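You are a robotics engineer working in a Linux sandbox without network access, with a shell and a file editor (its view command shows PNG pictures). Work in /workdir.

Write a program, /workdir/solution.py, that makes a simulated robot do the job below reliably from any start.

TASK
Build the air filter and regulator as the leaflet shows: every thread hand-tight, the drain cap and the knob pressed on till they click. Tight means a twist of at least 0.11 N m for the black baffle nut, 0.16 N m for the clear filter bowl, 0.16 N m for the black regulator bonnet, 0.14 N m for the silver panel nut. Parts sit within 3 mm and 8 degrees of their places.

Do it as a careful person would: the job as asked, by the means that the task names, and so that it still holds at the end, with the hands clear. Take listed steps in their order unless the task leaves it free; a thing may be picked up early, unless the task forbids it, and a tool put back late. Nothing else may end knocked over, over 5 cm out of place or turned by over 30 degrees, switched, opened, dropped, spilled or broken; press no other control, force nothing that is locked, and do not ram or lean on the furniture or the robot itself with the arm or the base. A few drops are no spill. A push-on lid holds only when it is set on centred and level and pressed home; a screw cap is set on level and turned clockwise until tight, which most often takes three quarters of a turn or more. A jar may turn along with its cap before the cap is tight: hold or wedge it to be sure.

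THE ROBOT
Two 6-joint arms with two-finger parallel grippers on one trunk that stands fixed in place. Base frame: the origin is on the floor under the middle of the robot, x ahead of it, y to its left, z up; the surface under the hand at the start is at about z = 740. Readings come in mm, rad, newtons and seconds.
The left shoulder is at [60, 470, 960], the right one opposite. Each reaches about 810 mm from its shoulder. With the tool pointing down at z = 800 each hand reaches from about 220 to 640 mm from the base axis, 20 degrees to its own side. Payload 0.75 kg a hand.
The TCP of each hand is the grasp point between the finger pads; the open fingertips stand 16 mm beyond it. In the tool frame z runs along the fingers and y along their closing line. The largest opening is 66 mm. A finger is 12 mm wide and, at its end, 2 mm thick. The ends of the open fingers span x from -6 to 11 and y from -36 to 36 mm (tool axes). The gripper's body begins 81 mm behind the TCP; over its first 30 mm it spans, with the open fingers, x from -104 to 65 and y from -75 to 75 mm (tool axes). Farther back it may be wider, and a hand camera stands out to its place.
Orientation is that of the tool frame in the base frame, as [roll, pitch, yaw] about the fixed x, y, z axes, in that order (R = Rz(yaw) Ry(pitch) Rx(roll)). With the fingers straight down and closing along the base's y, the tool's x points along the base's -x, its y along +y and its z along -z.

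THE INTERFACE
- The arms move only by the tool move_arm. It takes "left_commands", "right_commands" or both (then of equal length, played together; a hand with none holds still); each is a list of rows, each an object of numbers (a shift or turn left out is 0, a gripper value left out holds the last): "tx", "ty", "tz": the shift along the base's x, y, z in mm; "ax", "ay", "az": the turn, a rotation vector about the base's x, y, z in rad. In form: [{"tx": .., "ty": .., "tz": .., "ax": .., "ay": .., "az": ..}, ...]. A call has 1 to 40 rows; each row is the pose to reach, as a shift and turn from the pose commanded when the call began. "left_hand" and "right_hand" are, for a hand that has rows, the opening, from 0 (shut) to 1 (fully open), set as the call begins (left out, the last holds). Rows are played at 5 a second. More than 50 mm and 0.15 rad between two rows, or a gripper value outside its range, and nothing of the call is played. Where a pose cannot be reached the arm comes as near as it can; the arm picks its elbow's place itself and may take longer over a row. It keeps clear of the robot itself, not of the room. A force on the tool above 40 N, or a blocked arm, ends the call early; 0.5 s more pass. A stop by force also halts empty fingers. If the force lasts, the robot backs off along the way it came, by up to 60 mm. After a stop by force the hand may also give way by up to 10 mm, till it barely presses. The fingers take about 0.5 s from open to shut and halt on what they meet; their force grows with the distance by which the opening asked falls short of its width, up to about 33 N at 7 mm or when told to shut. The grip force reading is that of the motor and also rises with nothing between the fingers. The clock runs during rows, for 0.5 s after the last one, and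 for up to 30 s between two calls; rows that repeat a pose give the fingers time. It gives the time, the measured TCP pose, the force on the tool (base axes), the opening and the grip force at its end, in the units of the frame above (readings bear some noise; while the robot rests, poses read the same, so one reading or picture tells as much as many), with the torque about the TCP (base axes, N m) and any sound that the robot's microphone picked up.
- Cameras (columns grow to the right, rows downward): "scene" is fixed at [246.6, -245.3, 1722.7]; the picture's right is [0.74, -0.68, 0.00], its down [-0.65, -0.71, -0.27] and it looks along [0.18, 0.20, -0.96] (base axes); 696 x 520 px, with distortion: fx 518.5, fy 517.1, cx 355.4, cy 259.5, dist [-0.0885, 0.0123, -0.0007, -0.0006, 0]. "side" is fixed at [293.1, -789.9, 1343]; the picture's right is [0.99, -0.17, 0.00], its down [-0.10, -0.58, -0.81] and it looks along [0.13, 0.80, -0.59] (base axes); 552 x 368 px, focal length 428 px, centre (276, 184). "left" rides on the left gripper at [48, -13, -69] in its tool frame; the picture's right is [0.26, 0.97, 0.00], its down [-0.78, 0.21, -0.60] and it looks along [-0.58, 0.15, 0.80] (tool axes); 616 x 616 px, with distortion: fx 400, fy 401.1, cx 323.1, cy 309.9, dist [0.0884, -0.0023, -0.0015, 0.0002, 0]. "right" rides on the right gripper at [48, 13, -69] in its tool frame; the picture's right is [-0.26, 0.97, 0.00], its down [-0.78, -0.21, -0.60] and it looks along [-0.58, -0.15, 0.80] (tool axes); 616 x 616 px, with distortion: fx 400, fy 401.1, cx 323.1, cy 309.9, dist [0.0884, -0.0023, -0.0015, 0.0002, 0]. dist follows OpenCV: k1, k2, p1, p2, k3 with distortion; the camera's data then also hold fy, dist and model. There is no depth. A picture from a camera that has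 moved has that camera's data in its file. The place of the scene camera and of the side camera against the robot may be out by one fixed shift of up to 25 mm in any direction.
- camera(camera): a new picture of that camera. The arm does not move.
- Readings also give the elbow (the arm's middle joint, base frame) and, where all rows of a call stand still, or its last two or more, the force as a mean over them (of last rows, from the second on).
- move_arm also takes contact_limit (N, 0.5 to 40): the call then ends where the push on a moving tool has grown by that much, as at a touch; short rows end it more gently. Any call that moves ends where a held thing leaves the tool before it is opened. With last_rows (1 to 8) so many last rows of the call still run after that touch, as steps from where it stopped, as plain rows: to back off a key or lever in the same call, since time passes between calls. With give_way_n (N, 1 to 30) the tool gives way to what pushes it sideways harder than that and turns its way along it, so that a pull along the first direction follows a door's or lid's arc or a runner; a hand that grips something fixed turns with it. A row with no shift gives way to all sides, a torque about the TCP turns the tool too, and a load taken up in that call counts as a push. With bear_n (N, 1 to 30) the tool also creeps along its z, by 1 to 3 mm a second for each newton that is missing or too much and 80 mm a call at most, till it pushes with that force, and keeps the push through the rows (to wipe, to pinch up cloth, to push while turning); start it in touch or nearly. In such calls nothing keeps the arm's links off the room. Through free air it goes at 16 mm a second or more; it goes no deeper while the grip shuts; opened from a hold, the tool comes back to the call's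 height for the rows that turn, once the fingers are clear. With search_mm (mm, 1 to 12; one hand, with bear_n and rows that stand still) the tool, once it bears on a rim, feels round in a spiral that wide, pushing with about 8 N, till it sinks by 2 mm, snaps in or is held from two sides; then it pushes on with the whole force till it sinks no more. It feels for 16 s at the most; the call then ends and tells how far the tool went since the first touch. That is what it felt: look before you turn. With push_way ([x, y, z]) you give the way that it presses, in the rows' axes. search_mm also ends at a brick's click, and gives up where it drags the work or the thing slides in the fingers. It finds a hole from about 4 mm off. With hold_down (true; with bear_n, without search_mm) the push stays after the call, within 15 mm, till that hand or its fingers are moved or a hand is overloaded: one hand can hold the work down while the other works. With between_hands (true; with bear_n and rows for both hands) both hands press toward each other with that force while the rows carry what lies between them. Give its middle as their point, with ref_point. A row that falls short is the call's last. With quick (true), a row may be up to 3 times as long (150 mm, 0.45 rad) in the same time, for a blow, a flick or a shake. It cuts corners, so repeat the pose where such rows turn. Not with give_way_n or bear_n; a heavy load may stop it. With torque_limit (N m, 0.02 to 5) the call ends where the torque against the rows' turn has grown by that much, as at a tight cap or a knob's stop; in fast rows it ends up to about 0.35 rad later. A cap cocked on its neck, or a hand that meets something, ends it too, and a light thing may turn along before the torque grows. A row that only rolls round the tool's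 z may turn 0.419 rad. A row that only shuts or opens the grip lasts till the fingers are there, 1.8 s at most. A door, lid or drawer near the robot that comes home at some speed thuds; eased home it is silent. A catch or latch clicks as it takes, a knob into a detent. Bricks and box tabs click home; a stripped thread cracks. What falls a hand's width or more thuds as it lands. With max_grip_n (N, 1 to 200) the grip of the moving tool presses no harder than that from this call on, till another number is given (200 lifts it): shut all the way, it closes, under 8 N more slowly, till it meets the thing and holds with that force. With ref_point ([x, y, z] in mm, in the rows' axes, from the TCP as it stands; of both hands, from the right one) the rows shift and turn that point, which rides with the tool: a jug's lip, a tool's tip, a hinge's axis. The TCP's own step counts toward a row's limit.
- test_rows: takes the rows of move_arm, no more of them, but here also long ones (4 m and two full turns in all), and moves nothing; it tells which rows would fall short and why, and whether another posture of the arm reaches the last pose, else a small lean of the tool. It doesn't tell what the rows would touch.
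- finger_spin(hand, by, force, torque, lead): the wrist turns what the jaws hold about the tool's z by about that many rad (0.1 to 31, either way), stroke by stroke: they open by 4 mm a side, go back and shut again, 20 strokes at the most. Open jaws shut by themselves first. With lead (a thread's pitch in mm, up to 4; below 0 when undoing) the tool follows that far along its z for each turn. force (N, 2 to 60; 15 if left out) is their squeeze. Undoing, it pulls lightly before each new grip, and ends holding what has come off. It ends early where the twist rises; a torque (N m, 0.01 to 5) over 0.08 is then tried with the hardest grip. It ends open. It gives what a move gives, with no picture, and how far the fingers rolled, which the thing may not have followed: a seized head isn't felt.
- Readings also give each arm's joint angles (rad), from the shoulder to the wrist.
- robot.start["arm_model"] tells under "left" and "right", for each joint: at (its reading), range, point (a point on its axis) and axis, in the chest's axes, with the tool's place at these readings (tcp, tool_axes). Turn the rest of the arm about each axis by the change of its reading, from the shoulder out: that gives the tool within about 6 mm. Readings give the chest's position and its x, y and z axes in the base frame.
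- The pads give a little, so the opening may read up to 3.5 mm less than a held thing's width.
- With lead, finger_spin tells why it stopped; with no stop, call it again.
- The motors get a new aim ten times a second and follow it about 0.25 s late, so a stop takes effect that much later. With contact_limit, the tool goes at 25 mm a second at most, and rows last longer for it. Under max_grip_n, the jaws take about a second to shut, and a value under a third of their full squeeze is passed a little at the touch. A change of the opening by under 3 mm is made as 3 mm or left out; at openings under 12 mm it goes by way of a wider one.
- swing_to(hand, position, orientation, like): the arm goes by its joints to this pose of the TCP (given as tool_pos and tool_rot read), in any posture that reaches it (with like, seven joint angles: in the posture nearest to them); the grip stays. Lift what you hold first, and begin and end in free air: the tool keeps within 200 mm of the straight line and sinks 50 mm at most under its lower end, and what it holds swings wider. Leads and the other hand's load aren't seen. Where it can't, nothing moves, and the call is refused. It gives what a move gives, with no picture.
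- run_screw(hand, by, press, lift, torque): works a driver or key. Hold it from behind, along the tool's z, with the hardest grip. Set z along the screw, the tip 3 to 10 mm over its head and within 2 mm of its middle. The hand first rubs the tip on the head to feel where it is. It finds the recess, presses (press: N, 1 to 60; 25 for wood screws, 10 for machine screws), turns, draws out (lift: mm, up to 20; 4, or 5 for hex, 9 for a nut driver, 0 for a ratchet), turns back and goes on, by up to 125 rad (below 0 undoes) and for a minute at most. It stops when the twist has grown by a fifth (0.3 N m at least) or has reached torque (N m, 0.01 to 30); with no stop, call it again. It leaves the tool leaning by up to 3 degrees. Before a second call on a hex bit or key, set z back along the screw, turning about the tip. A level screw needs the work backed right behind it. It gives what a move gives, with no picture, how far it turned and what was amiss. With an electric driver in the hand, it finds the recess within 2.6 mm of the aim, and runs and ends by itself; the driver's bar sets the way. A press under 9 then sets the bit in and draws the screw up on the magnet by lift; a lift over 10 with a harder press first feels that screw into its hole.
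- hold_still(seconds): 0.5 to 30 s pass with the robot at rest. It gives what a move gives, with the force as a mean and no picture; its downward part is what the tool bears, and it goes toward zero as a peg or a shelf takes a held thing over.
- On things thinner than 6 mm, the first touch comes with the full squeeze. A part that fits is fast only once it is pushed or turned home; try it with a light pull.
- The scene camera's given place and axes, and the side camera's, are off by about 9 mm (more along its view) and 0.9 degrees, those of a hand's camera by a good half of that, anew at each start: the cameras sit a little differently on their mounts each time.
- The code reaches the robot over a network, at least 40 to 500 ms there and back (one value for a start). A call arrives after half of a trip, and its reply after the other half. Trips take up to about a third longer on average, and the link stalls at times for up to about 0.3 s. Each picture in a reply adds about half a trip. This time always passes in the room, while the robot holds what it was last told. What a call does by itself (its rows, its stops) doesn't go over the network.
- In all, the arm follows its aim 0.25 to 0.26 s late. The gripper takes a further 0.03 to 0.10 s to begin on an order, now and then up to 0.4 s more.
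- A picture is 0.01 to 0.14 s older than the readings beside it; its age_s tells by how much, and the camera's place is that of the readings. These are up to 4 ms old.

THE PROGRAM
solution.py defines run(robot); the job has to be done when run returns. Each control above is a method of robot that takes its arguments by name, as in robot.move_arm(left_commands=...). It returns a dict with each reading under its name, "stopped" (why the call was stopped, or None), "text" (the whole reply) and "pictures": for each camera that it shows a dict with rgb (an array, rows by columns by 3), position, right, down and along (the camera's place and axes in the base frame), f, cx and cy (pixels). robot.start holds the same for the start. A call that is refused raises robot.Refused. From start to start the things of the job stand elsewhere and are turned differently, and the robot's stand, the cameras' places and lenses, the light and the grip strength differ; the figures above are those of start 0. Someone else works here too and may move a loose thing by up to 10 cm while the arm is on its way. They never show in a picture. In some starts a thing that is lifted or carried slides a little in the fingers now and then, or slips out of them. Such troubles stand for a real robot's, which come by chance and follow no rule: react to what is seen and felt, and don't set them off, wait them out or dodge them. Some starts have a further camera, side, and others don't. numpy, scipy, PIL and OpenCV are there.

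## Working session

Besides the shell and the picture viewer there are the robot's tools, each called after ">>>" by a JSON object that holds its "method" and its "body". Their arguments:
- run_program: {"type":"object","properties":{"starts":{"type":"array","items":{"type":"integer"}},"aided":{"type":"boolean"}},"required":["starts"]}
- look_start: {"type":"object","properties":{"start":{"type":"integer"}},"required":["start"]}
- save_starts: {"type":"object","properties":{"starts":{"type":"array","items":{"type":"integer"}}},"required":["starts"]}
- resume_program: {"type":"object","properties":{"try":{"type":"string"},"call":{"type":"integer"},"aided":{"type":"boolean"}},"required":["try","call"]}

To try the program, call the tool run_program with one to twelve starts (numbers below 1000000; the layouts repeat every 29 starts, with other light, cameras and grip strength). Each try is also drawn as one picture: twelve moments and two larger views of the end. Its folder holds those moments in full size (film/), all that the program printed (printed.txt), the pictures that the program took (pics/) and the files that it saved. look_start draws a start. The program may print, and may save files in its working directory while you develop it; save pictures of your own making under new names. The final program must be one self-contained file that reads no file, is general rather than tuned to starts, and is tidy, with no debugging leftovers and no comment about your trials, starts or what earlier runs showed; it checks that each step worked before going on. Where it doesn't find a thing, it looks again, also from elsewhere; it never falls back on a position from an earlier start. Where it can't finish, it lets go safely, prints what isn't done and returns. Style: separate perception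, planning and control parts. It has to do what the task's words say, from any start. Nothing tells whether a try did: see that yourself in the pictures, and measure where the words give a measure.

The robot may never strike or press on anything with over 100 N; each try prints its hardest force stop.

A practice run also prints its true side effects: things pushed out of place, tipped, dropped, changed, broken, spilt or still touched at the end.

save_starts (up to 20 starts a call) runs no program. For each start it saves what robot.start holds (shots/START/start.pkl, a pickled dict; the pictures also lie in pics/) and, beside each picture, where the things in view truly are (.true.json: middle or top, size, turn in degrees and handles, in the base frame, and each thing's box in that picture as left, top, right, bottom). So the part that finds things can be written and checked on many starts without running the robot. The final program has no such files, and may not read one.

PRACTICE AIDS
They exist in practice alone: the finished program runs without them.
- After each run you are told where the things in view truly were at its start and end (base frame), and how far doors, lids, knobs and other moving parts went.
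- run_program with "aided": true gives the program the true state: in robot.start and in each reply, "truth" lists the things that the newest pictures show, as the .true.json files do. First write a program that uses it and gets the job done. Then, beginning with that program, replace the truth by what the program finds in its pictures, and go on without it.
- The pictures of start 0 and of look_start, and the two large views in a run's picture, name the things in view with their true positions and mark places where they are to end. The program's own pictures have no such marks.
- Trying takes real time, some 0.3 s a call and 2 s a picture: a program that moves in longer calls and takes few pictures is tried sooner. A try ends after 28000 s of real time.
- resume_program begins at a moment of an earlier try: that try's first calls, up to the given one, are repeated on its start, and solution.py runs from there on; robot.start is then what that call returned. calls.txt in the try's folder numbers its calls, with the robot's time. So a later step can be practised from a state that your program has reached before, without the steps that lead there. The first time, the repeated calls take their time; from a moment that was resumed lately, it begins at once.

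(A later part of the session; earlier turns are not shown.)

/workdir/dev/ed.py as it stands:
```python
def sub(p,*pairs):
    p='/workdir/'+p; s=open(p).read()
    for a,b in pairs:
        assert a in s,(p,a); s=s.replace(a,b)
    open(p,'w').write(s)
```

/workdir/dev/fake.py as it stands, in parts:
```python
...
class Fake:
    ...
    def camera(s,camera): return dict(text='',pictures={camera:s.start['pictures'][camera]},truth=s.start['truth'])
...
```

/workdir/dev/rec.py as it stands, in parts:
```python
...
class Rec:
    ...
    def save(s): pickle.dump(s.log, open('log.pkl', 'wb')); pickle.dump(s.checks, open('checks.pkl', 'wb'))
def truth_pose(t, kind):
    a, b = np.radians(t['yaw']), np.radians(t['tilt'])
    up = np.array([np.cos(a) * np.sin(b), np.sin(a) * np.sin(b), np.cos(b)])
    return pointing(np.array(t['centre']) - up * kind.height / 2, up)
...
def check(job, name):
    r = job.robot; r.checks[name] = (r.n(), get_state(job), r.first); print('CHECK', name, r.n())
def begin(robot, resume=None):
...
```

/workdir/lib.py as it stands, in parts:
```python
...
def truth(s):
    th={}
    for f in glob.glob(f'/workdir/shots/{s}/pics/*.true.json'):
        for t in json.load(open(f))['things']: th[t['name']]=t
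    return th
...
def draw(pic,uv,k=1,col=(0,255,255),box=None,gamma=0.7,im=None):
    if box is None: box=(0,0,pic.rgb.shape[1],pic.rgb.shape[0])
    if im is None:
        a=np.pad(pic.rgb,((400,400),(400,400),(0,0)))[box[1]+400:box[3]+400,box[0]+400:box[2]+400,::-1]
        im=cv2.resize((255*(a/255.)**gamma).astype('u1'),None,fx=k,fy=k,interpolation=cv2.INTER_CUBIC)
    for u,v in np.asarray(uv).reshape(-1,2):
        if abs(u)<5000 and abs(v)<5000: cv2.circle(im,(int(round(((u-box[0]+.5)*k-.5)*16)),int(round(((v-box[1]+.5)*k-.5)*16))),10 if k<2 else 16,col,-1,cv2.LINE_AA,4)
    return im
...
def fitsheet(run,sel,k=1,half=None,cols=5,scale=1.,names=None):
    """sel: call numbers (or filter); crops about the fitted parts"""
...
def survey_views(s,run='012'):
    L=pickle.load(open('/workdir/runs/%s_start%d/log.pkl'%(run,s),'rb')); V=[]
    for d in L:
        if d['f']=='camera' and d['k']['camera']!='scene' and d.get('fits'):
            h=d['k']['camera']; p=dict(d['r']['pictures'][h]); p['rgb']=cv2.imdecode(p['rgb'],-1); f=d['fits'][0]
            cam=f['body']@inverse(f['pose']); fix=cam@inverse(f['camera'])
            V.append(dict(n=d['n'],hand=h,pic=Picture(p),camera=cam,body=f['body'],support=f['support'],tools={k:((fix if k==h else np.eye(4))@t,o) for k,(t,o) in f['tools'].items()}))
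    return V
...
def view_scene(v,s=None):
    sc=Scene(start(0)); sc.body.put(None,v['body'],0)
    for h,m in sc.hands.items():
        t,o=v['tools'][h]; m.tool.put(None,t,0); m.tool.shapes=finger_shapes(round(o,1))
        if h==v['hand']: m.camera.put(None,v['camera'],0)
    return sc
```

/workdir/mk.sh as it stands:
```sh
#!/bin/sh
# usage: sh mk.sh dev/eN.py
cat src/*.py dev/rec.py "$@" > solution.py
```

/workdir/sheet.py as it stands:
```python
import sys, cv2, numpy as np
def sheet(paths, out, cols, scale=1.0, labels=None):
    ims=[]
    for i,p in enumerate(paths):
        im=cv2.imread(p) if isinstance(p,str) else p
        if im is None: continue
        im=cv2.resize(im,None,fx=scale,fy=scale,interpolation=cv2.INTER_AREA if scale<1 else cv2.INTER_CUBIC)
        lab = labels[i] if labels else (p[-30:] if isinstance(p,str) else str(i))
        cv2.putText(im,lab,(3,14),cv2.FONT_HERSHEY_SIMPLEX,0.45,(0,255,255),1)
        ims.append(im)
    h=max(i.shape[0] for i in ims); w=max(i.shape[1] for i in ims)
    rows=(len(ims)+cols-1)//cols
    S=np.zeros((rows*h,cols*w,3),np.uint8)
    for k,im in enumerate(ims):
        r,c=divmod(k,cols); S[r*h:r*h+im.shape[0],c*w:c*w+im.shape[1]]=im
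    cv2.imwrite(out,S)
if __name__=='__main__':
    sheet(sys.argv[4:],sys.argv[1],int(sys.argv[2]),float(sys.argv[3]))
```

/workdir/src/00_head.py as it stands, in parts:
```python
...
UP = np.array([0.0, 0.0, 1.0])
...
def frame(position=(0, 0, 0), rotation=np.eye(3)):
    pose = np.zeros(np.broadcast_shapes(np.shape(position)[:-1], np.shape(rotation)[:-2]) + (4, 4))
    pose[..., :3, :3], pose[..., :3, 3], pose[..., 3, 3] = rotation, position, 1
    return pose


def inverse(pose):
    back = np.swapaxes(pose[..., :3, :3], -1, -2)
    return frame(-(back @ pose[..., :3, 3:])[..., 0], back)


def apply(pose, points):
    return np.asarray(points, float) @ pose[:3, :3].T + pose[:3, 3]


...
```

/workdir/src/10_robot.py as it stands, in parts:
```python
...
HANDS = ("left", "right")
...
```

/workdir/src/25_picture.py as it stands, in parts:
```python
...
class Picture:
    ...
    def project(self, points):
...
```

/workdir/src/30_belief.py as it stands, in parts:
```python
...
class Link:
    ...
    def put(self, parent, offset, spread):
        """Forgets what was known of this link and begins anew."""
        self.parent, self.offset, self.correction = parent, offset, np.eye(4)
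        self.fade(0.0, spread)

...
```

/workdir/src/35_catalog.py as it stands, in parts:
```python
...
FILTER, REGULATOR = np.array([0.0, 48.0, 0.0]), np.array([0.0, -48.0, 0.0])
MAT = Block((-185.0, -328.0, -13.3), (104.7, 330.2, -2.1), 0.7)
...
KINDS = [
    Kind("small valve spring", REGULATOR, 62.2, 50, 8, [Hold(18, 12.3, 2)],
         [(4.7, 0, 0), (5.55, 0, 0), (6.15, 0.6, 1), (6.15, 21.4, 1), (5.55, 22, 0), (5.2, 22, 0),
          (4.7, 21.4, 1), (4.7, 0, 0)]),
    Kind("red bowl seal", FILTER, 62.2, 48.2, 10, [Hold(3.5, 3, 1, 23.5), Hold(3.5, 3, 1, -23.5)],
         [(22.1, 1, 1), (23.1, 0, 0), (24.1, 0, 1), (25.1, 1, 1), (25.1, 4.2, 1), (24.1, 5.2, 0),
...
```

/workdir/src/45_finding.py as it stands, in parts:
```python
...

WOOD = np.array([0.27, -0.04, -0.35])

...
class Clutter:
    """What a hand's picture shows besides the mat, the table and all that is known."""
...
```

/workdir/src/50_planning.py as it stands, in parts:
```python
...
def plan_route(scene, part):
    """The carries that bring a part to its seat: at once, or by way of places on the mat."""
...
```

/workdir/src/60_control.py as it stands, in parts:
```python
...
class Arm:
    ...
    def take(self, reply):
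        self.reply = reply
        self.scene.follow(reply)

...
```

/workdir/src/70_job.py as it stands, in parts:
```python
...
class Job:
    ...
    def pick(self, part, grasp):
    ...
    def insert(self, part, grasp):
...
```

```bash
cd /workdir && cat src/70_job.py dev/rec.py dev/e10.py dev/e14.py lib.py dev/fake.py
```

```text
# =====================================================================================
# The job
# =====================================================================================

class Job:
    def __init__(self, robot):
        self.robot, self.scene = robot, Scene(robot.start)
        self.arms = {hand: Arm(robot, self.scene, hand) for hand in HANDS}

    def other(self, arm):
        return next(other for other in self.arms.values() if other is not arm)

    def look(self, arm, *parts):
        """Takes a picture and says, for each of these parts, whether it showed as expected."""
        picture = arm.look()
        self.scene.sight(arm.hand, picture, self.scene.body, 0.6)
        return [self.scene.sight(arm.hand, picture, part) is not None for part in parts]

    def pick(self, part, grasp):
        arm, model = self.arms[grasp.hand], self.scene.hands[grasp.hand]
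        self.other(arm).park()
        arm.set_fingers(grasp.opening)
        over = max(column[-1] for column in part.kind.shape.columns(part.pose)) - apply(part.pose, UP * grasp.hold.height)[2]
        arm.fly(shifted(part.pose @ grasp.tool, UP * (over + 35)))
        seen = self.look(arm, part)
        arm.slide(shifted(part.pose @ grasp.tool, UP * (over + 12)))
        seen += self.look(arm, part)
        if not any(seen):
            raise Setback("it is not where it was")
        arm.slide(shifted(part.pose @ grasp.tool, UP * 4), stride=8)
        self.look(arm, part)
        arm.slide(part.pose @ grasp.tool)
        self.trace("pick", difference(arm.pose, part.pose @ grasp.tool))
        arm.set_fingers(0, part.kind.squeeze)
        self.trace("width", model.opening, grasp.hold.width, arm.reply[arm.hand + "_grasp_force"])
        self.scene.pinched(arm.hand, part, grasp.pinch)
        arm.held, before = part, part.seen_from(model.tool)
        arm.slide(shifted(arm.pose, UP * 25), stride=8)
        seen = self.look(arm, part)
        self.trace("held", seen, difference(part.seen_from(model.tool), before))

    def bring(self, arm, goal, **how):
        arm.slide(aligned(arm.pose, arm.held.pose, goal), **how)

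    def release(self, arm, grasp):
        part = arm.held
        part.hang_on(self.scene.room)
        part.loosen((0.7, 0.7, 1.5, 0.02, 0.02, 0))
        arm.set_fingers(grasp.opening)
        arm.held = None

    def insert(self, part, grasp):
        arm, kind, scene = self.arms[grasp.hand], part.kind, self.scene
        helper = self.other(arm)
        hover = scene.seat_of(kind, kind.entry + 22)
        tool = hover @ grasp.tool
        arm.fly(aligned(tool, tool @ part.seen_from(arm.model.tool), hover))
        self.look(arm, part)
        across = grasp.spin - SENSE[arm.hand] * np.pi / 2
        view = plan_view(scene, helper.hand, scene.seat_of(kind, kind.entry)[:3, 3], 230, 0.35, across)
        helper.set_fingers(FULL_OPENING)
        helper.fly(view)
        self.look(helper, part)
        for above in (9, 3):
            self.bring(arm, scene.seat_of(kind, kind.entry + above))
            seen = self.look(arm, part) + self.look(helper, part)
            self.trace("at", above, seen, self.off(part))
        for height in np.r_[np.arange(kind.entry - 4, kind.seat + kind.drop, -12), kind.seat + (kind.drop or -3)]:
            self.bring(arm, scene.seat_of(kind, height), stride=3, free=False)
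            self.trace("down", height, self.off(part), arm.reply[arm.hand + "_ft_force"])
            if self.off(part)[2] > height + 3:
                break
        self.look(arm, part), self.look(helper, part)
        self.trace("end", self.off(part))
        self.release(arm, grasp)
        arm.slide(shifted(arm.pose, UP * 30), stride=8)
        seen = self.look(arm, part) + self.look(helper, part)
        self.trace("left", seen, self.off(part))

    def off(self, part):
        pose = part.seen_from(self.scene.body)
        return np.r_[pose[:3, 3] - part.kind.axis, np.degrees(pose[:2, 2])]


# ---- dev only ----
import pickle, time, re, glob
np.set_printoptions(suppress=True, linewidth=200, precision=1)
class Rec:
    """records all calls"""
    def __init__(s, robot): s._r = robot; s.start = robot.start; s.Refused = robot.Refused; s.log = [dict(f='start', k={}, r=s._slim(robot.start))]; s.note = {}; s.base = 0; s.checks = {}
    def _slim(s, r):
        d = dict(r); d['pictures'] = {c: {**p, 'rgb': cv2.imencode('.png', p['rgb'])[1]} for c, p in r.get('pictures', {}).items()}
        return d
    def n(s): return s.base + len(s.log) - 1
    def __getattr__(s, f):
        def call(**k):
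            r = getattr(s._r, f)(**k); s.log.append(dict(f=f, k=k, r=s._slim(r), note=dict(s.note), n=s.n() + 1, fits=[]))
            odd = [l for l in r['text'].split('\n') if not re.match(r'(left|right)[_ ]|time_s|chest|truth|stops so far', l) and l.strip()] if f != 'camera' else []
            if r.get('stopped') or odd: print('!!', s.n(), f, (' | '.join(odd) or r.get('stopped')).replace('; the commanded pose is now the measured one', ' [reset]')[:300])
            return r
        return call
    def save(s): pickle.dump(s.log, open('log.pkl', 'wb')); pickle.dump(s.checks, open('checks.pkl', 'wb'))
def truth_pose(t, kind):
    a, b = np.radians(t['yaw']), np.radians(t['tilt'])
    up = np.array([np.cos(a) * np.sin(b), np.sin(a) * np.sin(b), np.cos(b)])
    return pointing(np.array(t['centre']) - up * kind.height / 2, up)
def _fmt(x):
    if isinstance(x, np.ndarray) and x.shape == (6,): x = x * np.repeat([1, 57.3], 3)
    return str(np.round(x, 1)) if isinstance(x, (float, np.floating)) else str(x)
def _trace(self, *a): print(' ', self.robot.n(), *map(_fmt, a))
Job.trace = _trace
REC = []
_fit = Scene.fit
def _logged_fit(self, hand, picture, link):
    cam = self.hands[hand].camera; before = link.seen_from(cam); s = _fit(self, hand, picture, link)
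    if REC and 'fits' in REC[0].log[-1]:
        f = EdgeFit(picture, link.shapes, self.blockers(hand, link)); pose = before if s is None else s.pose
        REC[0].log[-1]['fits'].append(dict(name=link.kind.name if isinstance(link, Part) else 'body', before=before, pose=pose, doubt=self.belief.doubt(cam, link),
            support=s and s.support, surprise=s and s.surprise, px=picture.project(apply(pose, f.outline(pose)[:, 0])), state=get_state(REC[1]) if isinstance(link, Part) and False else None,
            camera=cam.pose, parts=[p.pose if p.known else None for p in self.parts], body=self.body.pose, tools={h: (m.tool.pose, m.opening) for h, m in self.hands.items()}))
    return s
Scene.fit = _logged_fit
def get_state(job):
    B = job.scene.belief; ix = {id(l): i for i, l in enumerate(B.links)}
    plain = lambda o, skip=(): {k: v for k, v in vars(o).items() if isinstance(v, (bool, int, float, str, np.ndarray, type(None))) and k not in skip}
    return pickle.loads(pickle.dumps(dict(cov=B.covariance, links=[(ix.get(id(l.parent)), plain(l, ('parent',))) for l in B.links],
        hands={h: plain(m) for h, m in job.scene.hands.items()}, arms={h: (plain(a, ('held',)), ix.get(id(a.held))) for h, a in job.arms.items()})))
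def set_state(job, st):
    B = job.scene.belief; B.covariance = st['cov']
    for l, (p, d) in zip(B.links, st['links']): l.parent = None if p is None else B.links[p]; vars(l).update(d)
    for h, m in job.scene.hands.items(): vars(m).update(st['hands'][h]); m.tool.shapes = finger_shapes(round(m.opening, 1))
    for h, a in job.arms.items():
        vars(a).update(st['arms'][h][0])
        i = st['arms'][h][1]; a.held = None if i is None else B.links[i]
def check(job, name):
    r = job.robot; r.checks[name] = (r.n(), get_state(job), r.first); print('CHECK', name, r.n())
def begin(robot, resume=None):
    robot = Rec(robot); robot.first = robot.log[0]['r']
    if resume:
        n, st, first = pickle.load(open(glob.glob('/workdir/runs/%s*/checks.pkl' % resume[0])[0], 'rb'))[resume[1]]
        now = robot.start; robot.first = first
        robot.start = {**first, 'pictures': {c: {**p, 'rgb': cv2.imdecode(p['rgb'], -1)} for c, p in first['pictures'].items()}}
    job = Job(robot); REC[:] = [robot, job]
    if resume:
        set_state(job, st); robot.base = n
        if 'left_tool_pos' in now:
            print('resumed', [np.abs(difference(read_pose(now, h), job.scene.hands[h].read)).max().round(2) for h in HANDS]); job.scene.follow(now)
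    return job
def aided_survey(job):
    sc, robot = job.scene, job.robot
    for h, arm in job.arms.items():
        ok = sc.sight_fingers(h, Picture(robot.start['pictures'][h]))
        arm.swing(joints_for(h, parking(h)))
        if not ok: print('fingers', h, sc.sight_fingers(h, arm.look()))
    T = {t['name']: t for t in robot.start['truth']}
    T.update({t['name']: t for t in robot.camera(camera='scene')['truth']})
    o = np.array(T['clear filter bowl']['centre'][:2]) - [540, 190]
    sc.body.put(None, frame((490 + o[0], -15 + o[1], 754)), (5, 5, 0.3, .001, .001, .01))
    for p in sc.parts:
        t = T[p.kind.name]; p.known = True
        p.put(sc.room, truth_pose(t, p.kind), (2, 2, .4, .004, .004, 0) if t['tilt'] == 0 else (2, 2, 2, .06, .06, 0))
    for h, arm in job.arms.items():
        job.other(arm).park()
        for dist, el, dh in ((300, 1.0, 0), (220, .5, .5), (220, .6, -.5)):
            pt = apply(sc.body.pose, UP * 50); arm.fly(plan_view(sc, h, pt, dist, el, np.arctan2(*(pt - SHOULDER[h])[1::-1]) + dh)); job.look(arm)
RESUME=('013',1)
def run(robot):
    job=begin(robot,RESUME)
    try: go(job)
    except Setback as e: print(e)
    finally: job.robot.save()
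def refind(job,p):
    T={t['name']:t for t in job.robot.camera(camera='scene')['truth']}
    for h in HANDS: T.update({t['name']:t for t in job.robot.camera(camera=h)['truth']})
    t=T[p.kind.name]; p.put(job.scene.room, truth_pose(t, p.kind), (2, 2, .4, .004, .004, 0) if t['tilt'] == 0 else (2, 2, 2, .06, .06, 0))
def go(job):
    if not RESUME: aided_survey(job)
    for i,p in enumerate(job.scene.parts[:7]):
        if RESUME and i<RESUME[1]: continue
        check(job,i)
        for k in range(2):
            r=plan_route(job.scene,p); t=r[0]
            print(p.kind.name,len(r),t.take.hand,np.degrees([t.take.tilt,t.take.spin,t.leave.spin]))
            try: job.pick(p,t.take); break
            except Setback as e:
                if 'not where' not in str(e): raise
                print('refind'); refind(job,p)
        job.insert(p,t.leave)
    check(job,7)
RESUME=('023',2)
def run(robot):
    job=begin(robot,RESUME)
    try: go(job)
    except Setback as e: print(e)
    finally: job.robot.save()
def go(job):
    sc=job.scene; p=sc.parts[1]; arm=job.arms['right']; h=job.other(arm)
    def at(z): return frame(apply(sc.body.pose,FILTER+UP*z),tool_axes(np.radians(48),np.radians(25)))@frame((-7.0,0,-17))
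    arm.slide(shifted(arm.pose,UP*50)); arm.set_fingers(45.5); arm.fly(at(80)); job.look(arm,p); job.look(h,p)
    arm.slide(at(69)); job.look(arm,p); job.trace(arm.model.opening,difference(arm.pose,at(69)))
    for z in (65,62,59,56,53,50,47):
        arm.slide(at(z),stride=2,free=False); p.loosen((1,1,3,.05,.05,0)); s=job.look(arm,p)+job.look(h,p)
        job.trace(z,difference(arm.pose,at(z))[:3],arm.reply['right_ft_force'],s,job.off(p))
    arm.slide(at(80)); p.loosen((1,1,1,.02,.02,0)); job.trace(job.look(arm,p)+job.look(h,p),job.off(p)); check(job,2)
import glob as _g, json, pickle, glob, time, sys, os
for _f in sorted(_g.glob('/workdir/src/*.py')): exec(compile(open(_f).read(),_f,'exec'))
sys.path.insert(0,'/workdir')
from sheet import sheet
np.set_printoptions(suppress=True,linewidth=200,precision=2)
def truth(s):
    th={}
    for f in glob.glob(f'/workdir/shots/{s}/pics/*.true.json'):
        for t in json.load(open(f))['things']: th[t['name']]=t
    return th
def start(s): return pickle.load(open(f'/workdir/shots/{s}/start.pkl','rb'))
def draw(pic,uv,k=1,col=(0,255,255),box=None,gamma=0.7,im=None):
    if box is None: box=(0,0,pic.rgb.shape[1],pic.rgb.shape[0])
    if im is None:
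        a=np.pad(pic.rgb,((400,400),(400,400),(0,0)))[box[1]+400:box[3]+400,box[0]+400:box[2]+400,::-1]
        im=cv2.resize((255*(a/255.)**gamma).astype('u1'),None,fx=k,fy=k,interpolation=cv2.INTER_CUBIC)
    for u,v in np.asarray(uv).reshape(-1,2):
        if abs(u)<5000 and abs(v)<5000: cv2.circle(im,(int(round(((u-box[0]+.5)*k-.5)*16)),int(round(((v-box[1]+.5)*k-.5)*16))),10 if k<2 else 16,col,-1,cv2.LINE_AA,4)
    return im
def loadlog(run):
    L=pickle.load(open(glob.glob(f'/workdir/runs/{run}*/log.pkl')[0],'rb'))
    for d in L:
        for p in d['r'].get('pictures',{}).values(): p['rgb']=cv2.imdecode(p['rgb'],-1)
    return L
def wire(pic,T,corners,im,k=1,col=(0,255,255)):
    c=np.asarray(corners,float)
    for i in range(len(c)):
        for j in range(i):
            if (np.abs(c[i]-c[j])>1e-6).sum()==1:
                P=pic.project(apply(T,np.linspace(c[i],c[j],8)))
                cv2.polylines(im,[np.rint((P+.5)*k).astype(np.int32)],False,col,1,cv2.LINE_AA)
    return im
def box_corners(low, high): return np.array(list(product(*zip(low, high))), float)
def truth_pose(t, kind):
    a, b = np.radians(t['yaw']), np.radians(t['tilt'])
    up = np.array([np.cos(a) * np.sin(b), np.sin(a) * np.sin(b), np.cos(b)])
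    return pointing(np.array(t['centre']) - up * kind.height / 2, up)
def fitsheet(run,sel,k=1,half=None,cols=5,scale=1.,names=None):
    """sel: call numbers (or filter); crops about the fitted parts"""
    L=loadlog(run); ims=[]; lab=[]
    for d in L:
        if d['f']!='camera' or not (sel(d) if callable(sel) else d['n'] in sel): continue
        h=d['k']['camera']; pic=Picture(d['r']['pictures'][h]); F=[f for f in d['fits'] if f['name']!='body']
        box=None
        if half and F and len(F[-1]['px']): c=F[-1]['px'].mean(0).astype(int); box=(c[0]-half,c[1]-half,c[0]+half,c[1]+half)
        elif half: continue
        im=draw(pic,[],k,box=box)
        for f in d['fits']: im=draw(pic,f['px'],k,(0,255,255) if f['name']=='body' else (0,0,255),box,im=im)
        ims.append(im); lab.append('%d%s '%(d['n'],h[0])+' '.join('%s %.2f/%.0f'%(f['name'].split()[-1][:4],f['support'] or 0,f['surprise'] or 0) for f in d['fits']))
    sheet(ims,'/workdir/v/a.png',cols,scale,lab)
def survey_views(s,run='012'):
    L=pickle.load(open('/workdir/runs/%s_start%d/log.pkl'%(run,s),'rb')); V=[]
    for d in L:
        if d['f']=='camera' and d['k']['camera']!='scene' and d.get('fits'):
            h=d['k']['camera']; p=dict(d['r']['pictures'][h]); p['rgb']=cv2.imdecode(p['rgb'],-1); f=d['fits'][0]
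            cam=f['body']@inverse(f['pose']); fix=cam@inverse(f['camera'])
            V.append(dict(n=d['n'],hand=h,pic=Picture(p),camera=cam,body=f['body'],support=f['support'],tools={k:((fix if k==h else np.eye(4))@t,o) for k,(t,o) in f['tools'].items()}))
    return V
class _L:
    def __init__(s,**k): vars(s).update(k)
def view_scene(v,s=None):
    sc=Scene(start(0)); sc.body.put(None,v['body'],0)
    for h,m in sc.hands.items():
        t,o=v['tools'][h]; m.tool.put(None,t,0); m.tool.shapes=finger_shapes(round(o,1))
        if h==v['hand']: m.camera.put(None,v['camera'],0)
    return sc
# kinematic stand-in for the robot, to catch coding slips
from lib import *
class Fake:
    Refused=type('Refused',(Exception,),{})
    def __init__(s,n):
        s.start=start(n); s.start['truth']=list(truth(n).values()); s.T={h:read_pose(s.start,h) for h in HANDS}; s.op={h:66. for h in HANDS}; s.calls=0; s.rows=0
    def rep(s):
        r=dict(text='',stopped=None,time_s=0); s.calls+=1
        for h in HANDS: r.update({h+'_tool_pos':s.T[h][:3,3],h+'_tool_rot':Rotation.from_matrix(s.T[h][:3,:3]).as_euler('xyz'),h+'_grip_width':s.op[h],h+'_grasp_force':0.,h+'_ft_force':[0,0,0],h+'_wrist_torque':[0,0,0]})
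        return r
    def camera(s,camera): return dict(text='',pictures={camera:s.start['pictures'][camera]},truth=s.start['truth'])
    def swing_to(s,hand,position,orientation,like): s.T[hand]=frame(position,Rotation.from_euler('xyz',orientation).as_matrix()); return s.rep()
    def move_arm(s,**k):
        for h in HANDS:
            if h+'_commands' in k: s.T[h]=nudged(s.T[h],np.array(list(k[h+'_commands'][-1].values()))); s.rows+=len(k[h+'_commands'])
            if h+'_hand' in k: s.op[h]=66*k[h+'_hand']
        return s.rep()
os.makedirs('/tmp/f',exist_ok=True); src=open('solution.py').read(); os.chdir('/tmp/f'); G={'__name__':'__main__'}; exec(compile(src,'solution.py','exec'),G)
G['Scene'].sight=lambda *a,**k:True
f=Fake(0); G['run'](f); print(f.calls,f.rows)
```

```bash
cd /workdir && cat > dev/e15.py <<'EOF'
RESUME=('024',2)
def run(robot):
    job=begin(robot,RESUME)
    try: go(job)
    except Setback as e: print(e)
    finally: job.robot.save()
def refind(job,p):
    T={t['name']:t for t in job.robot.camera(camera='scene')['truth']}
    for h in HANDS: T.update({t['name']:t for t in job.robot.camera(camera=h)['truth']})
    t=T[p.kind.name]; p.put(job.scene.room, truth_pose(t, p.kind), (2, 2, .4, .004, .004, 0) if t['tilt'] == 0 else (2, 2, 2, .06, .06, 0))
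def go(job):
    sc=job.scene
    sc.parts[1].put(sc.body,frame(FILTER+UP*48.2),0.01)
    for i,p in enumerate(job.scene.parts[:8]):
        if RESUME and i<RESUME[1]: continue
        check(job,i)
        for k in range(2):
            r=plan_route(job.scene,p); t=r[0]
            print(p.kind.name,len(r),t.take.hand,np.degrees([t.take.tilt,t.take.spin,t.leave.spin]))
            try: job.pick(p,t.take); break
            except Setback as e:
                if 'not where' not in str(e): raise
                print('refind'); refind(job,p)
        if i==7: check(job,'nut'); break
        job.insert(p,t.leave)
EOF
sed -i 's/^Job.trace = _trace/Job.trace = _trace/' dev/rec.py; sh mk.sh dev/e15.py; ls runs
```

```text
003_start0
004_start0
005_start0
006_start0
007_start0
008_start0
008_start1
009_start0
010_start0
011_start0
012_start15
012_start16
012_start19
012_start2
012_start23
012_start27
012_start28
012_start35
012_start4
012_start9
013_start0
014_start0
015_start0
016_start0
017_start0
018_start0
019_start0
020_start0
021_start0
022_start0
023_start0
024_start0
```

>>> {"method": "resume_program", "body": {"try": "024_start0", "call": 115, "aided": true}}

```text
start 0: the program crashed; ended at 386 s after 165 calls; force stops 0; side effects: none; picture: runs/025_start0/film.png
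truly, at the start (base frame, mm): red bowl seal middle [345.0, 70.0, 761.0], turned -90.0 degrees; white swirl vane middle [345.0, 150.0, 758.0], turned -90.0 degrees; bronze filter element middle [345.0, 225.0, 768.0], turned -90.0 degrees; black bowl guard middle [465.0, 225.0, 782.0], turned -90.0 degrees; small valve spring middle [379.0, -295.0, 763.0], turned -123.0 degrees; brass poppet middle [414.0, -179.0, 767.0], turned 104.0 degrees; white valve seat middle [345.0, -350.0, 763.0], turned -90.0 degrees; black diaphragm middle [285.0, -377.0, 755.0], turned -58.0 degrees; green main spring middle [308.0, -112.0, 768.0], turned 42.0 degrees; steel spring button middle [562.0, -354.0, 759.0], turned 127.0 degrees; black baffle nut middle [423.0, 87.0, 759.0], turned -124.0 degrees; clear filter bowl middle [540.0, 140.0, 800.0], turned -90.0 degrees; orange drain cap middle [430.0, 145.0, 759.0], turned -90.0 degrees; black regulator bonnet middle [499.0, -386.0, 778.0], turned -69.0 degrees; silver panel nut middle [631.0, -289.0, 745.0], turned -159.0 degrees; blue adjusting knob middle [587.0, -120.0, 767.0], turned -140.0 degrees
truly, at the end (base frame, mm): red bowl seal middle [490.0, -18.0, 804.0], turned -108.0 degrees; white swirl vane middle [490.0, -16.0, 822.0], turned -140.0 degrees; bronze filter element middle [490.0, -17.0, 844.0], turned -158.0 degrees; black bowl guard middle [465.0, 225.0, 782.0], turned -90.0 degrees; small valve spring middle [490.0, -112.0, 815.0], turned -118.0 degrees; brass poppet middle [490.0, -112.0, 832.0], turned 105.0 degrees; white valve seat middle [489.0, -112.0, 827.0], turned -50.0 degrees; black diaphragm middle [285.0, -377.0, 755.0], turned -58.0 degrees; green main spring middle [308.0, -112.0, 768.0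], turned 42.0 degrees; steel spring button middle [562.0, -354.0, 759.0], turned 127.0 degrees; black baffle nut middle [423.0, 87.0, 759.0], turned -124.0 degrees; clear filter bowl middle [540.0, 140.0, 800.0], turned -90.0 degrees; orange drain cap middle [430.0, 145.0, 759.0], turned -90.0 degrees; black regulator bonnet middle [504.0, -385.0, 778.0], turned 14.0 degrees; silver panel nut middle [631.0, -289.0, 745.0], turned -159.0 degrees; blue adjusting knob middle [587.0, -120.0, 767.0], turned -140.0 degrees
176 down 88.2 [ 0.2  0.2 86.7 -0.  -0.2] [3.7, -2.7, 3.5]
  177 down 76.2 [ 0.5  0.2 76.2 -0.1 -0.2] [1.5, -0.9, 3.9]
  178 down 64.2 [-0.   0.5 63.9  0.  -0.1] [-2.7, 0.9, 3.9]
  179 down 59.2 [-0.   0.4 62.   0.1 -0.2] [-8.1, 9.8, 6.1]
  181 end [-0.1  0.5 62.   0.  -0.1]
  185 left [True, True] [ 0.3  0.5 62.   0.1 -0. ]
CHECK 4 185
white valve seat 1 right [ 10. 350.  30.]
  194 pick [0.9 0.9 0.5 0.1 0.  0.2]
  195 width 27.0 28.2 8.3
  197 held [True] [ 0.7 -0.1  0.2  0.2  0.6 -0. ]
  207 at 9 [True, True] [ -0.4   0.  102.8   0.2  -0.1]
  210 at 3 [True, True] [-0.6 -0.  96.3  0.2 -0.1]
  211 down 89.5 [-0.1 -1.3 89.1  0.   0.2] [0.0, -0.2, 3.2]
  212 down 77.5 [ 0.1  0.1 77.6  0.2  0.2] [3.2, 1.1, 4.0]
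  213 down 65.5 [-0.4  0.8 65.6  0.1  0.2] [2.0, 0.8, 3.7]
  214 down 59.2 [-0.6  0.8 62.   0.1  0. ] [-1.7, -1.0, 6.0]
  216 end [-0.6  0.7 61.9  0.1  0. ]
  220 left [True, True] [-0.6  0.7 61.9  0.3  0.1]
CHECK 5 220
bronze filter element 1 left [ 30.  20. 310.]
  230 pick [-0.5 -0.5  0.  -0.4 -0.  -0.1]
  231 width 24.5 26 8.4
  233 held [True] [-0.3  0.1 -0.2 -0.2 -0.2  0.1]
  242 at 9 [True, True] [ -1.9   1.  123.8   0.3  -0.5]
  245 at 3 [True, True] [ -1.7   0.3 117.5   0.4  -0.1]
  246 down 112.2 [  0.3   0.5 110.6   0.3  -0. ] [2.2, -4.0, 3.6]
  247 down 100.2 [ 0.4  0.5 98.6  0.2 -0.1] [1.4, -1.7, 3.2]
  248 down 88.2 [-0.7  0.7 86.9 -0.   0. ] [-7.1, 6.9, 2.1]
  249 down 76.2 [-0.7  0.6 76.   0.1 -0.3] [0.5, -0.2, 3.0]
  250 down 71.2 [ 0.   0.1 73.8 -0.  -0.1] [-4.6, 4.3, 5.6]
  252 end [-0.1 -0.  73.9 -0.  -0.1]
  256 left [True, True] [ 0.4 -0.3 74.  -0.1  0. ]
CHECK 6 256
black diaphragm 1 right [20. 10. 40.]
refind
black diaphragm 1 right [20. 10. 40.]
refind
Traceback (most recent call last):
  File "solution.py", line 1498, in run
    try: go(job)
         ~~^^^^^
  File "solution.py", line 1519, in go
    job.insert(p,t.leave)
    ~~~~~~~~~~^^^^^^^^^^^
  File "solution.py", line 1394, in insert
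    self.bring(arm, scene.seat_of(kind, kind.entry + above))
    ~~~~~~~~~~^^^^^^^^^^^^^^^^^^^^^^^^^^^^^^^^^^^^^^^^^^^^^^
  File "solution.py", line 1372, in bring
    arm.slide(aligned(arm.pose, arm.held.pose, goal), **how)
                                ^^^^^^^^^^^^^
AttributeError: 'NoneType' object has no attribute 'pose'
```

```bash
cd /workdir && python3 - <<'EOF'
from lib import *
fitsheet('025',lambda d:d['n']>256 and any('diaph' in f['name'] for f in d['fits']),k=2,half=110,cols=4)
print(truth(0)['black diaphragm'])
EOF
```

```text
{'name': 'black diaphragm', 'centre': [285.0, -377.0, 755.0], 'size': [39.0, 37.0, 15.0], 'yaw': -58.0, 'tilt': 28, 'foot_top_z': [736.0, 774.0]}
```

View /workdir/v/a.png

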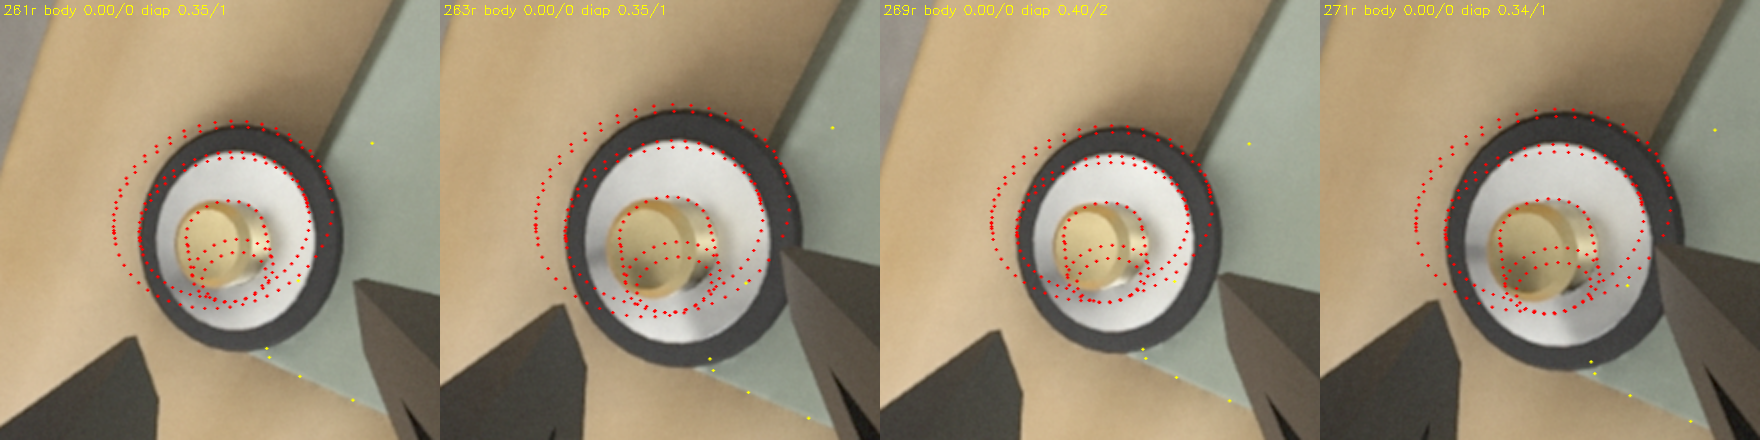

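```bash
cd /workdir && cat dev/e8.py
exec 2>&1; python3 - <<'EOF'
from lib import *
exec(open('dev/ed.py').read())
sub('src/45_finding.py',("WOOD = np.array([0.27, -0.04, -0.35])","WOOD = np.array([0.28, 0.02, -0.21])"))
EOF
cat > dev/cl.py <<'EOF'
from lib import *
ims=[];lab=[]
for s,ix in ((2,(0,4,8)),(19,(1,5,10))):
    V=survey_views(s)
    for i in ix:
        v=V[i]; sc=view_scene(v); c=Clutter(sc,v['hand'],v['pic'])
        im=v['pic'].rgb[...,::-1].copy(); im[(c.odd>1)&c.open]=(0.5*im[(c.odd>1)&c.open]+(0,0,127)).astype('u1'); im[~c.open]//=3
        ims.append(im); lab.append('%d/%d %s'%(s,i,v['support'] and round(v['support'],2)))
sheet(ims,'v/a.png',3,1.0,lab)
EOF
python3 - < dev/cl.py
```

```text
def run(robot):
    job=begin(robot)
    try: go(job)
    finally: job.robot.save()
def go(job):
    sc, robot = job.scene, job.robot; out=[]
    for h, arm in job.arms.items():
        ok = sc.sight_fingers(h, Picture(robot.start['pictures'][h]))
        arm.swing(joints_for(h, parking(h)))
        if not ok: out.append(('fingers', h, sc.sight_fingers(h, arm.look())))
    out.append(sc.sight_body_from_afar(Picture(robot.camera(camera='scene')['pictures']['scene'])))
    for h, arm in job.arms.items():
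        job.other(arm).park(); s=-SENSE[h]
        for pt, dist, el, hd in (((0,0,50),330, 1.0, None), ((0,0,50),260, .6, 0), ((60,0,0),300,1.2,-s*1.0), ((-130,0,0),330,1.4,0), ((-130,s*280,0),330,1.4,0), ((70,s*280,0),330,1.4,0)):
            arm.fly(plan_view(sc, h, apply(sc.body.pose,pt), dist, el, hd)); job.look(arm); out.append(round(robot.log[-1]['fits'][0]['support'] or 0,1))
    print(*out)
```

View /workdir/v/a.png

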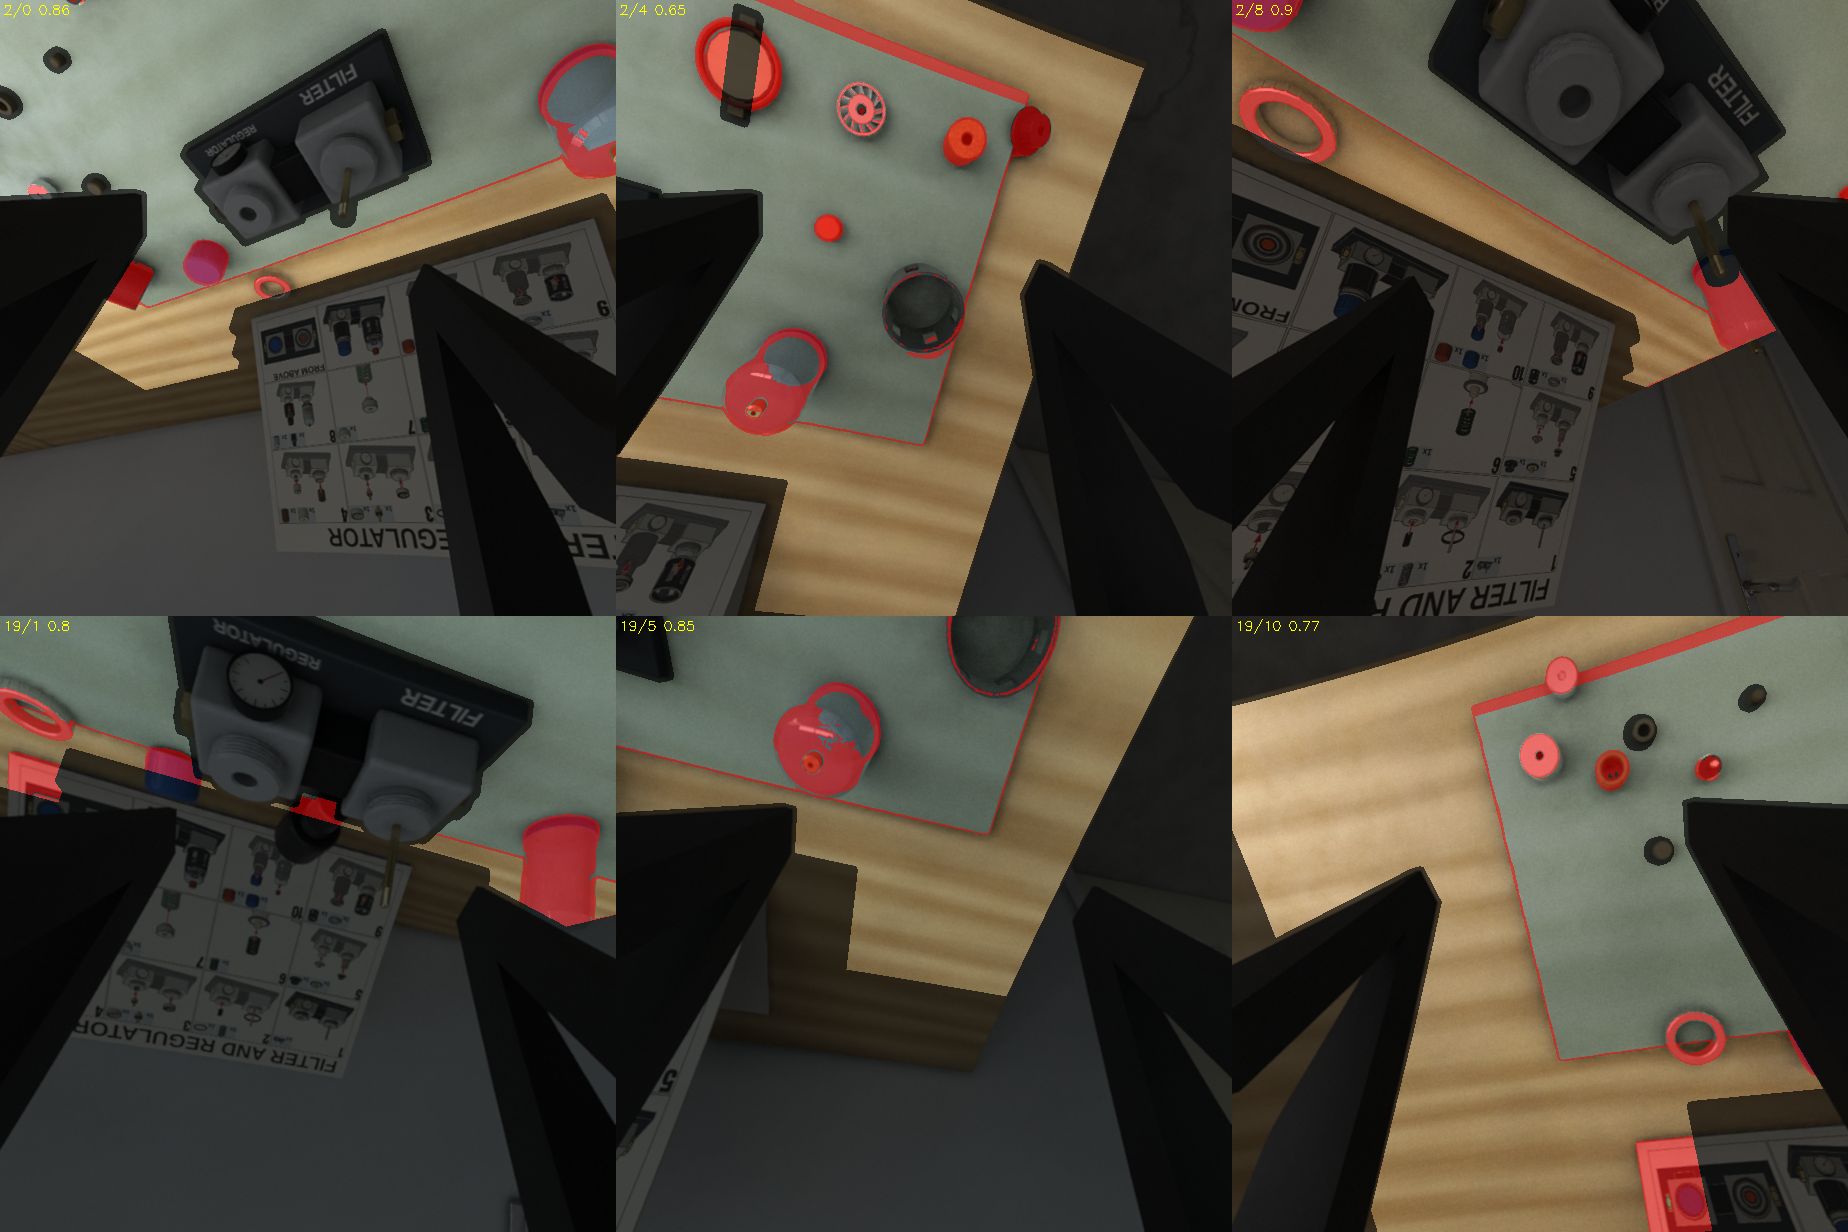

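```bash
cd /workdir && python3 - <<'EOF'
from lib import *
ims=[]
for s,i,box in ((2,4,(200,0,480,380)),(19,10,(220,0,500,380)),(9,4,(200,0,480,380))):
    v=survey_views(s)[i]; pic=v['pic']; T=inverse(v['camera'])@v['body']
    im=draw(pic,[],2,box=box,gamma=1)
    for z,col in ((-2.1,(0,255,255)),(-14.1,(255,0,0))):
        c=np.array([[-185,-328,z],[104.7,-328,z],[104.7,330.2,z],[-185,330.2,z],[-185,-328,z]])
        P=np.vstack([np.linspace(a,b,80) for a,b in zip(c,c[1:])]); im=draw(pic,pic.project(apply(T,P)),2,col,box,im=im)
    ims.append(im)
    sc=view_scene(v); c=Clutter(sc,v['hand'],pic)
    if s==2: print(c.colour[265:355:6,310].round(2).T, c.odd[265:355:6,310])
sheet(ims,'v/a.png',3,1.0)
print(MAT.low,MAT.high)
EOF
```

```text
[[-0.11 -0.03 -0.36 -0.12 -0.04  0.04  0.08  0.09  0.13  0.1  -0.04 -0.42  0.25  0.13 -0.23]
 [-0.09 -0.04 -0.36 -0.12 -0.03  0.06  0.07  0.09  0.12  0.09 -0.03 -0.45  0.24  0.13 -0.24]
 [-0.1  -0.   -0.35 -0.15 -0.06  0.03  0.07  0.07  0.11  0.11 -0.04 -0.42  0.22  0.15 -0.13]] [0.23 0.5  0.42 0.33 0.39 0.38 0.28 0.37 0.48 0.4  0.15 0.56 0.91 0.53 1.15]
[-185.  -328.   -13.3] [104.7 330.2  -2.1]
```

View /workdir/v/a.png

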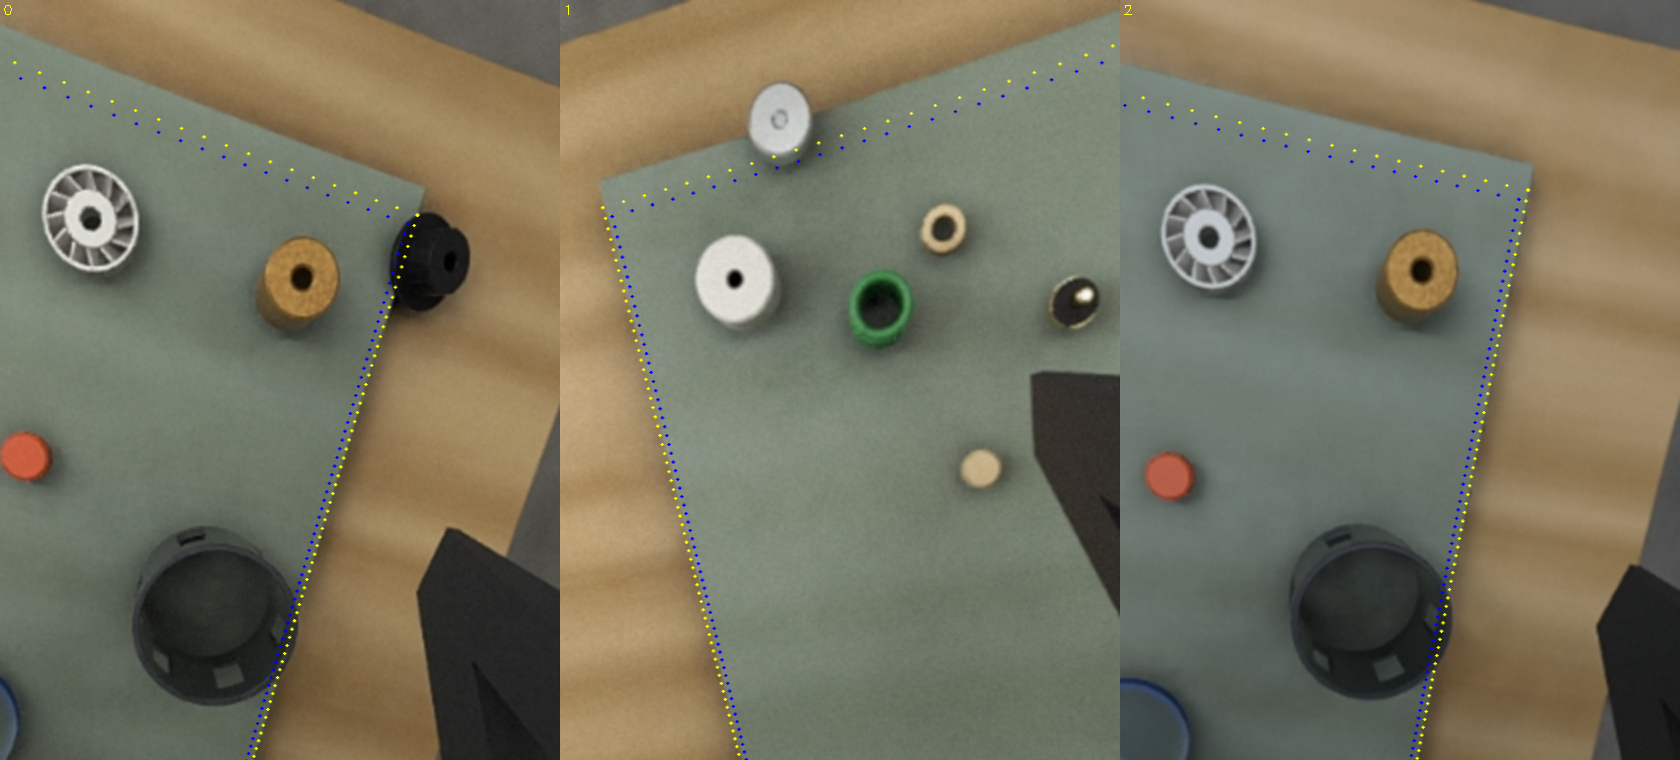

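```bash
cd /workdir && python3 - <<'EOF'
from lib import *
from collections import defaultdict
D=defaultdict(list)
for s in range(29):
    T=truth(s); o=np.array(T['clear filter bowl']['centre'][:2])-[540,190] if 'clear filter bowl' in T else None
    for k in KINDS:
        t=T.get(k.name)
        if t and t['tilt']: D[k.name].append('%d:%d@(%d,%d,%d)'%(s,t['tilt'],t['centre'][0]-490-o[0],t['centre'][1]+15-o[1],t['centre'][2]-754))
for k,v in D.items(): print(k,*v)
EOF
```

```text
black diaphragm 0:28@(-205,-312,1) 1:32@(-202,-275,3) 4:25@(117,92,1) 7:22@(-209,-3,0) 22:31@(-203,-13,2)
black regulator bonnet 0:90@(9,-321,24) 1:91@(77,-391,12) 2:90@(20,-288,24) 3:89@(5,-342,13) 5:90@(8,-301,24) 6:90@(72,-295,24) 7:90@(98,-313,24) 8:90@(50,-329,24) 9:90@(0,-293,24) 10:90@(9,-284,24) 11:89@(74,-344,13) 12:90@(20,-321,24) 13:90@(12,-311,24) 14:90@(85,-311,24) 15:90@(9,-278,24) 16:91@(148,-382,12) 17:90@(95,-317,24) 18:90@(83,-272,24) 19:89@(116,10,13) 20:91@(-67,-243,24) 21:90@(14,-297,24) 22:90@(93,-272,24) 23:90@(12,-331,24) 24:90@(84,-313,24) 25:90@(-3,-313,24) 26:90@(67,-329,24) 27:90@(-73,-377,12) 28:90@(-10,-288,24)
small valve spring 2:90@(-206,-199,-8)
black baffle nut 2:29@(-171,341,1) 3:24@(-209,9,0) 10:25@(-209,175,0) 14:24@(-210,-29,0) 15:41@(63,337,2) 16:39@(-202,190,2) 17:22@(-211,27,-1) 18:23@(-211,193,0) 22:30@(115,15,1) 23:35@(113,50,2) 25:40@(-201,221,3)
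silver panel nut 3:19@(120,-69,-2) 24:23@(114,-59,0) 26:24@(114,-23,0) 27:17@(124,-163,-2) 28:18@(121,-3,-2)
blue adjusting knob 4:25@(118,-53,9) 12:17@(128,-230,7) 15:19@(125,-227,7) 19:28@(116,-116,10)
brass poppet 6:90@(-224,-163,-6) 8:90@(-218,-199,-6) 15:90@(-216,-182,-6) 20:90@(-128,-157,6)
steel spring button 9:180@(146,-310,-7)
green main spring 13:90@(-216,-286,-3) 16:90@(-225,50,-3) 21:90@(-109,-365,-3) 22:90@(-218,-332,-3) 27:90@(-102,-359,-3)
```

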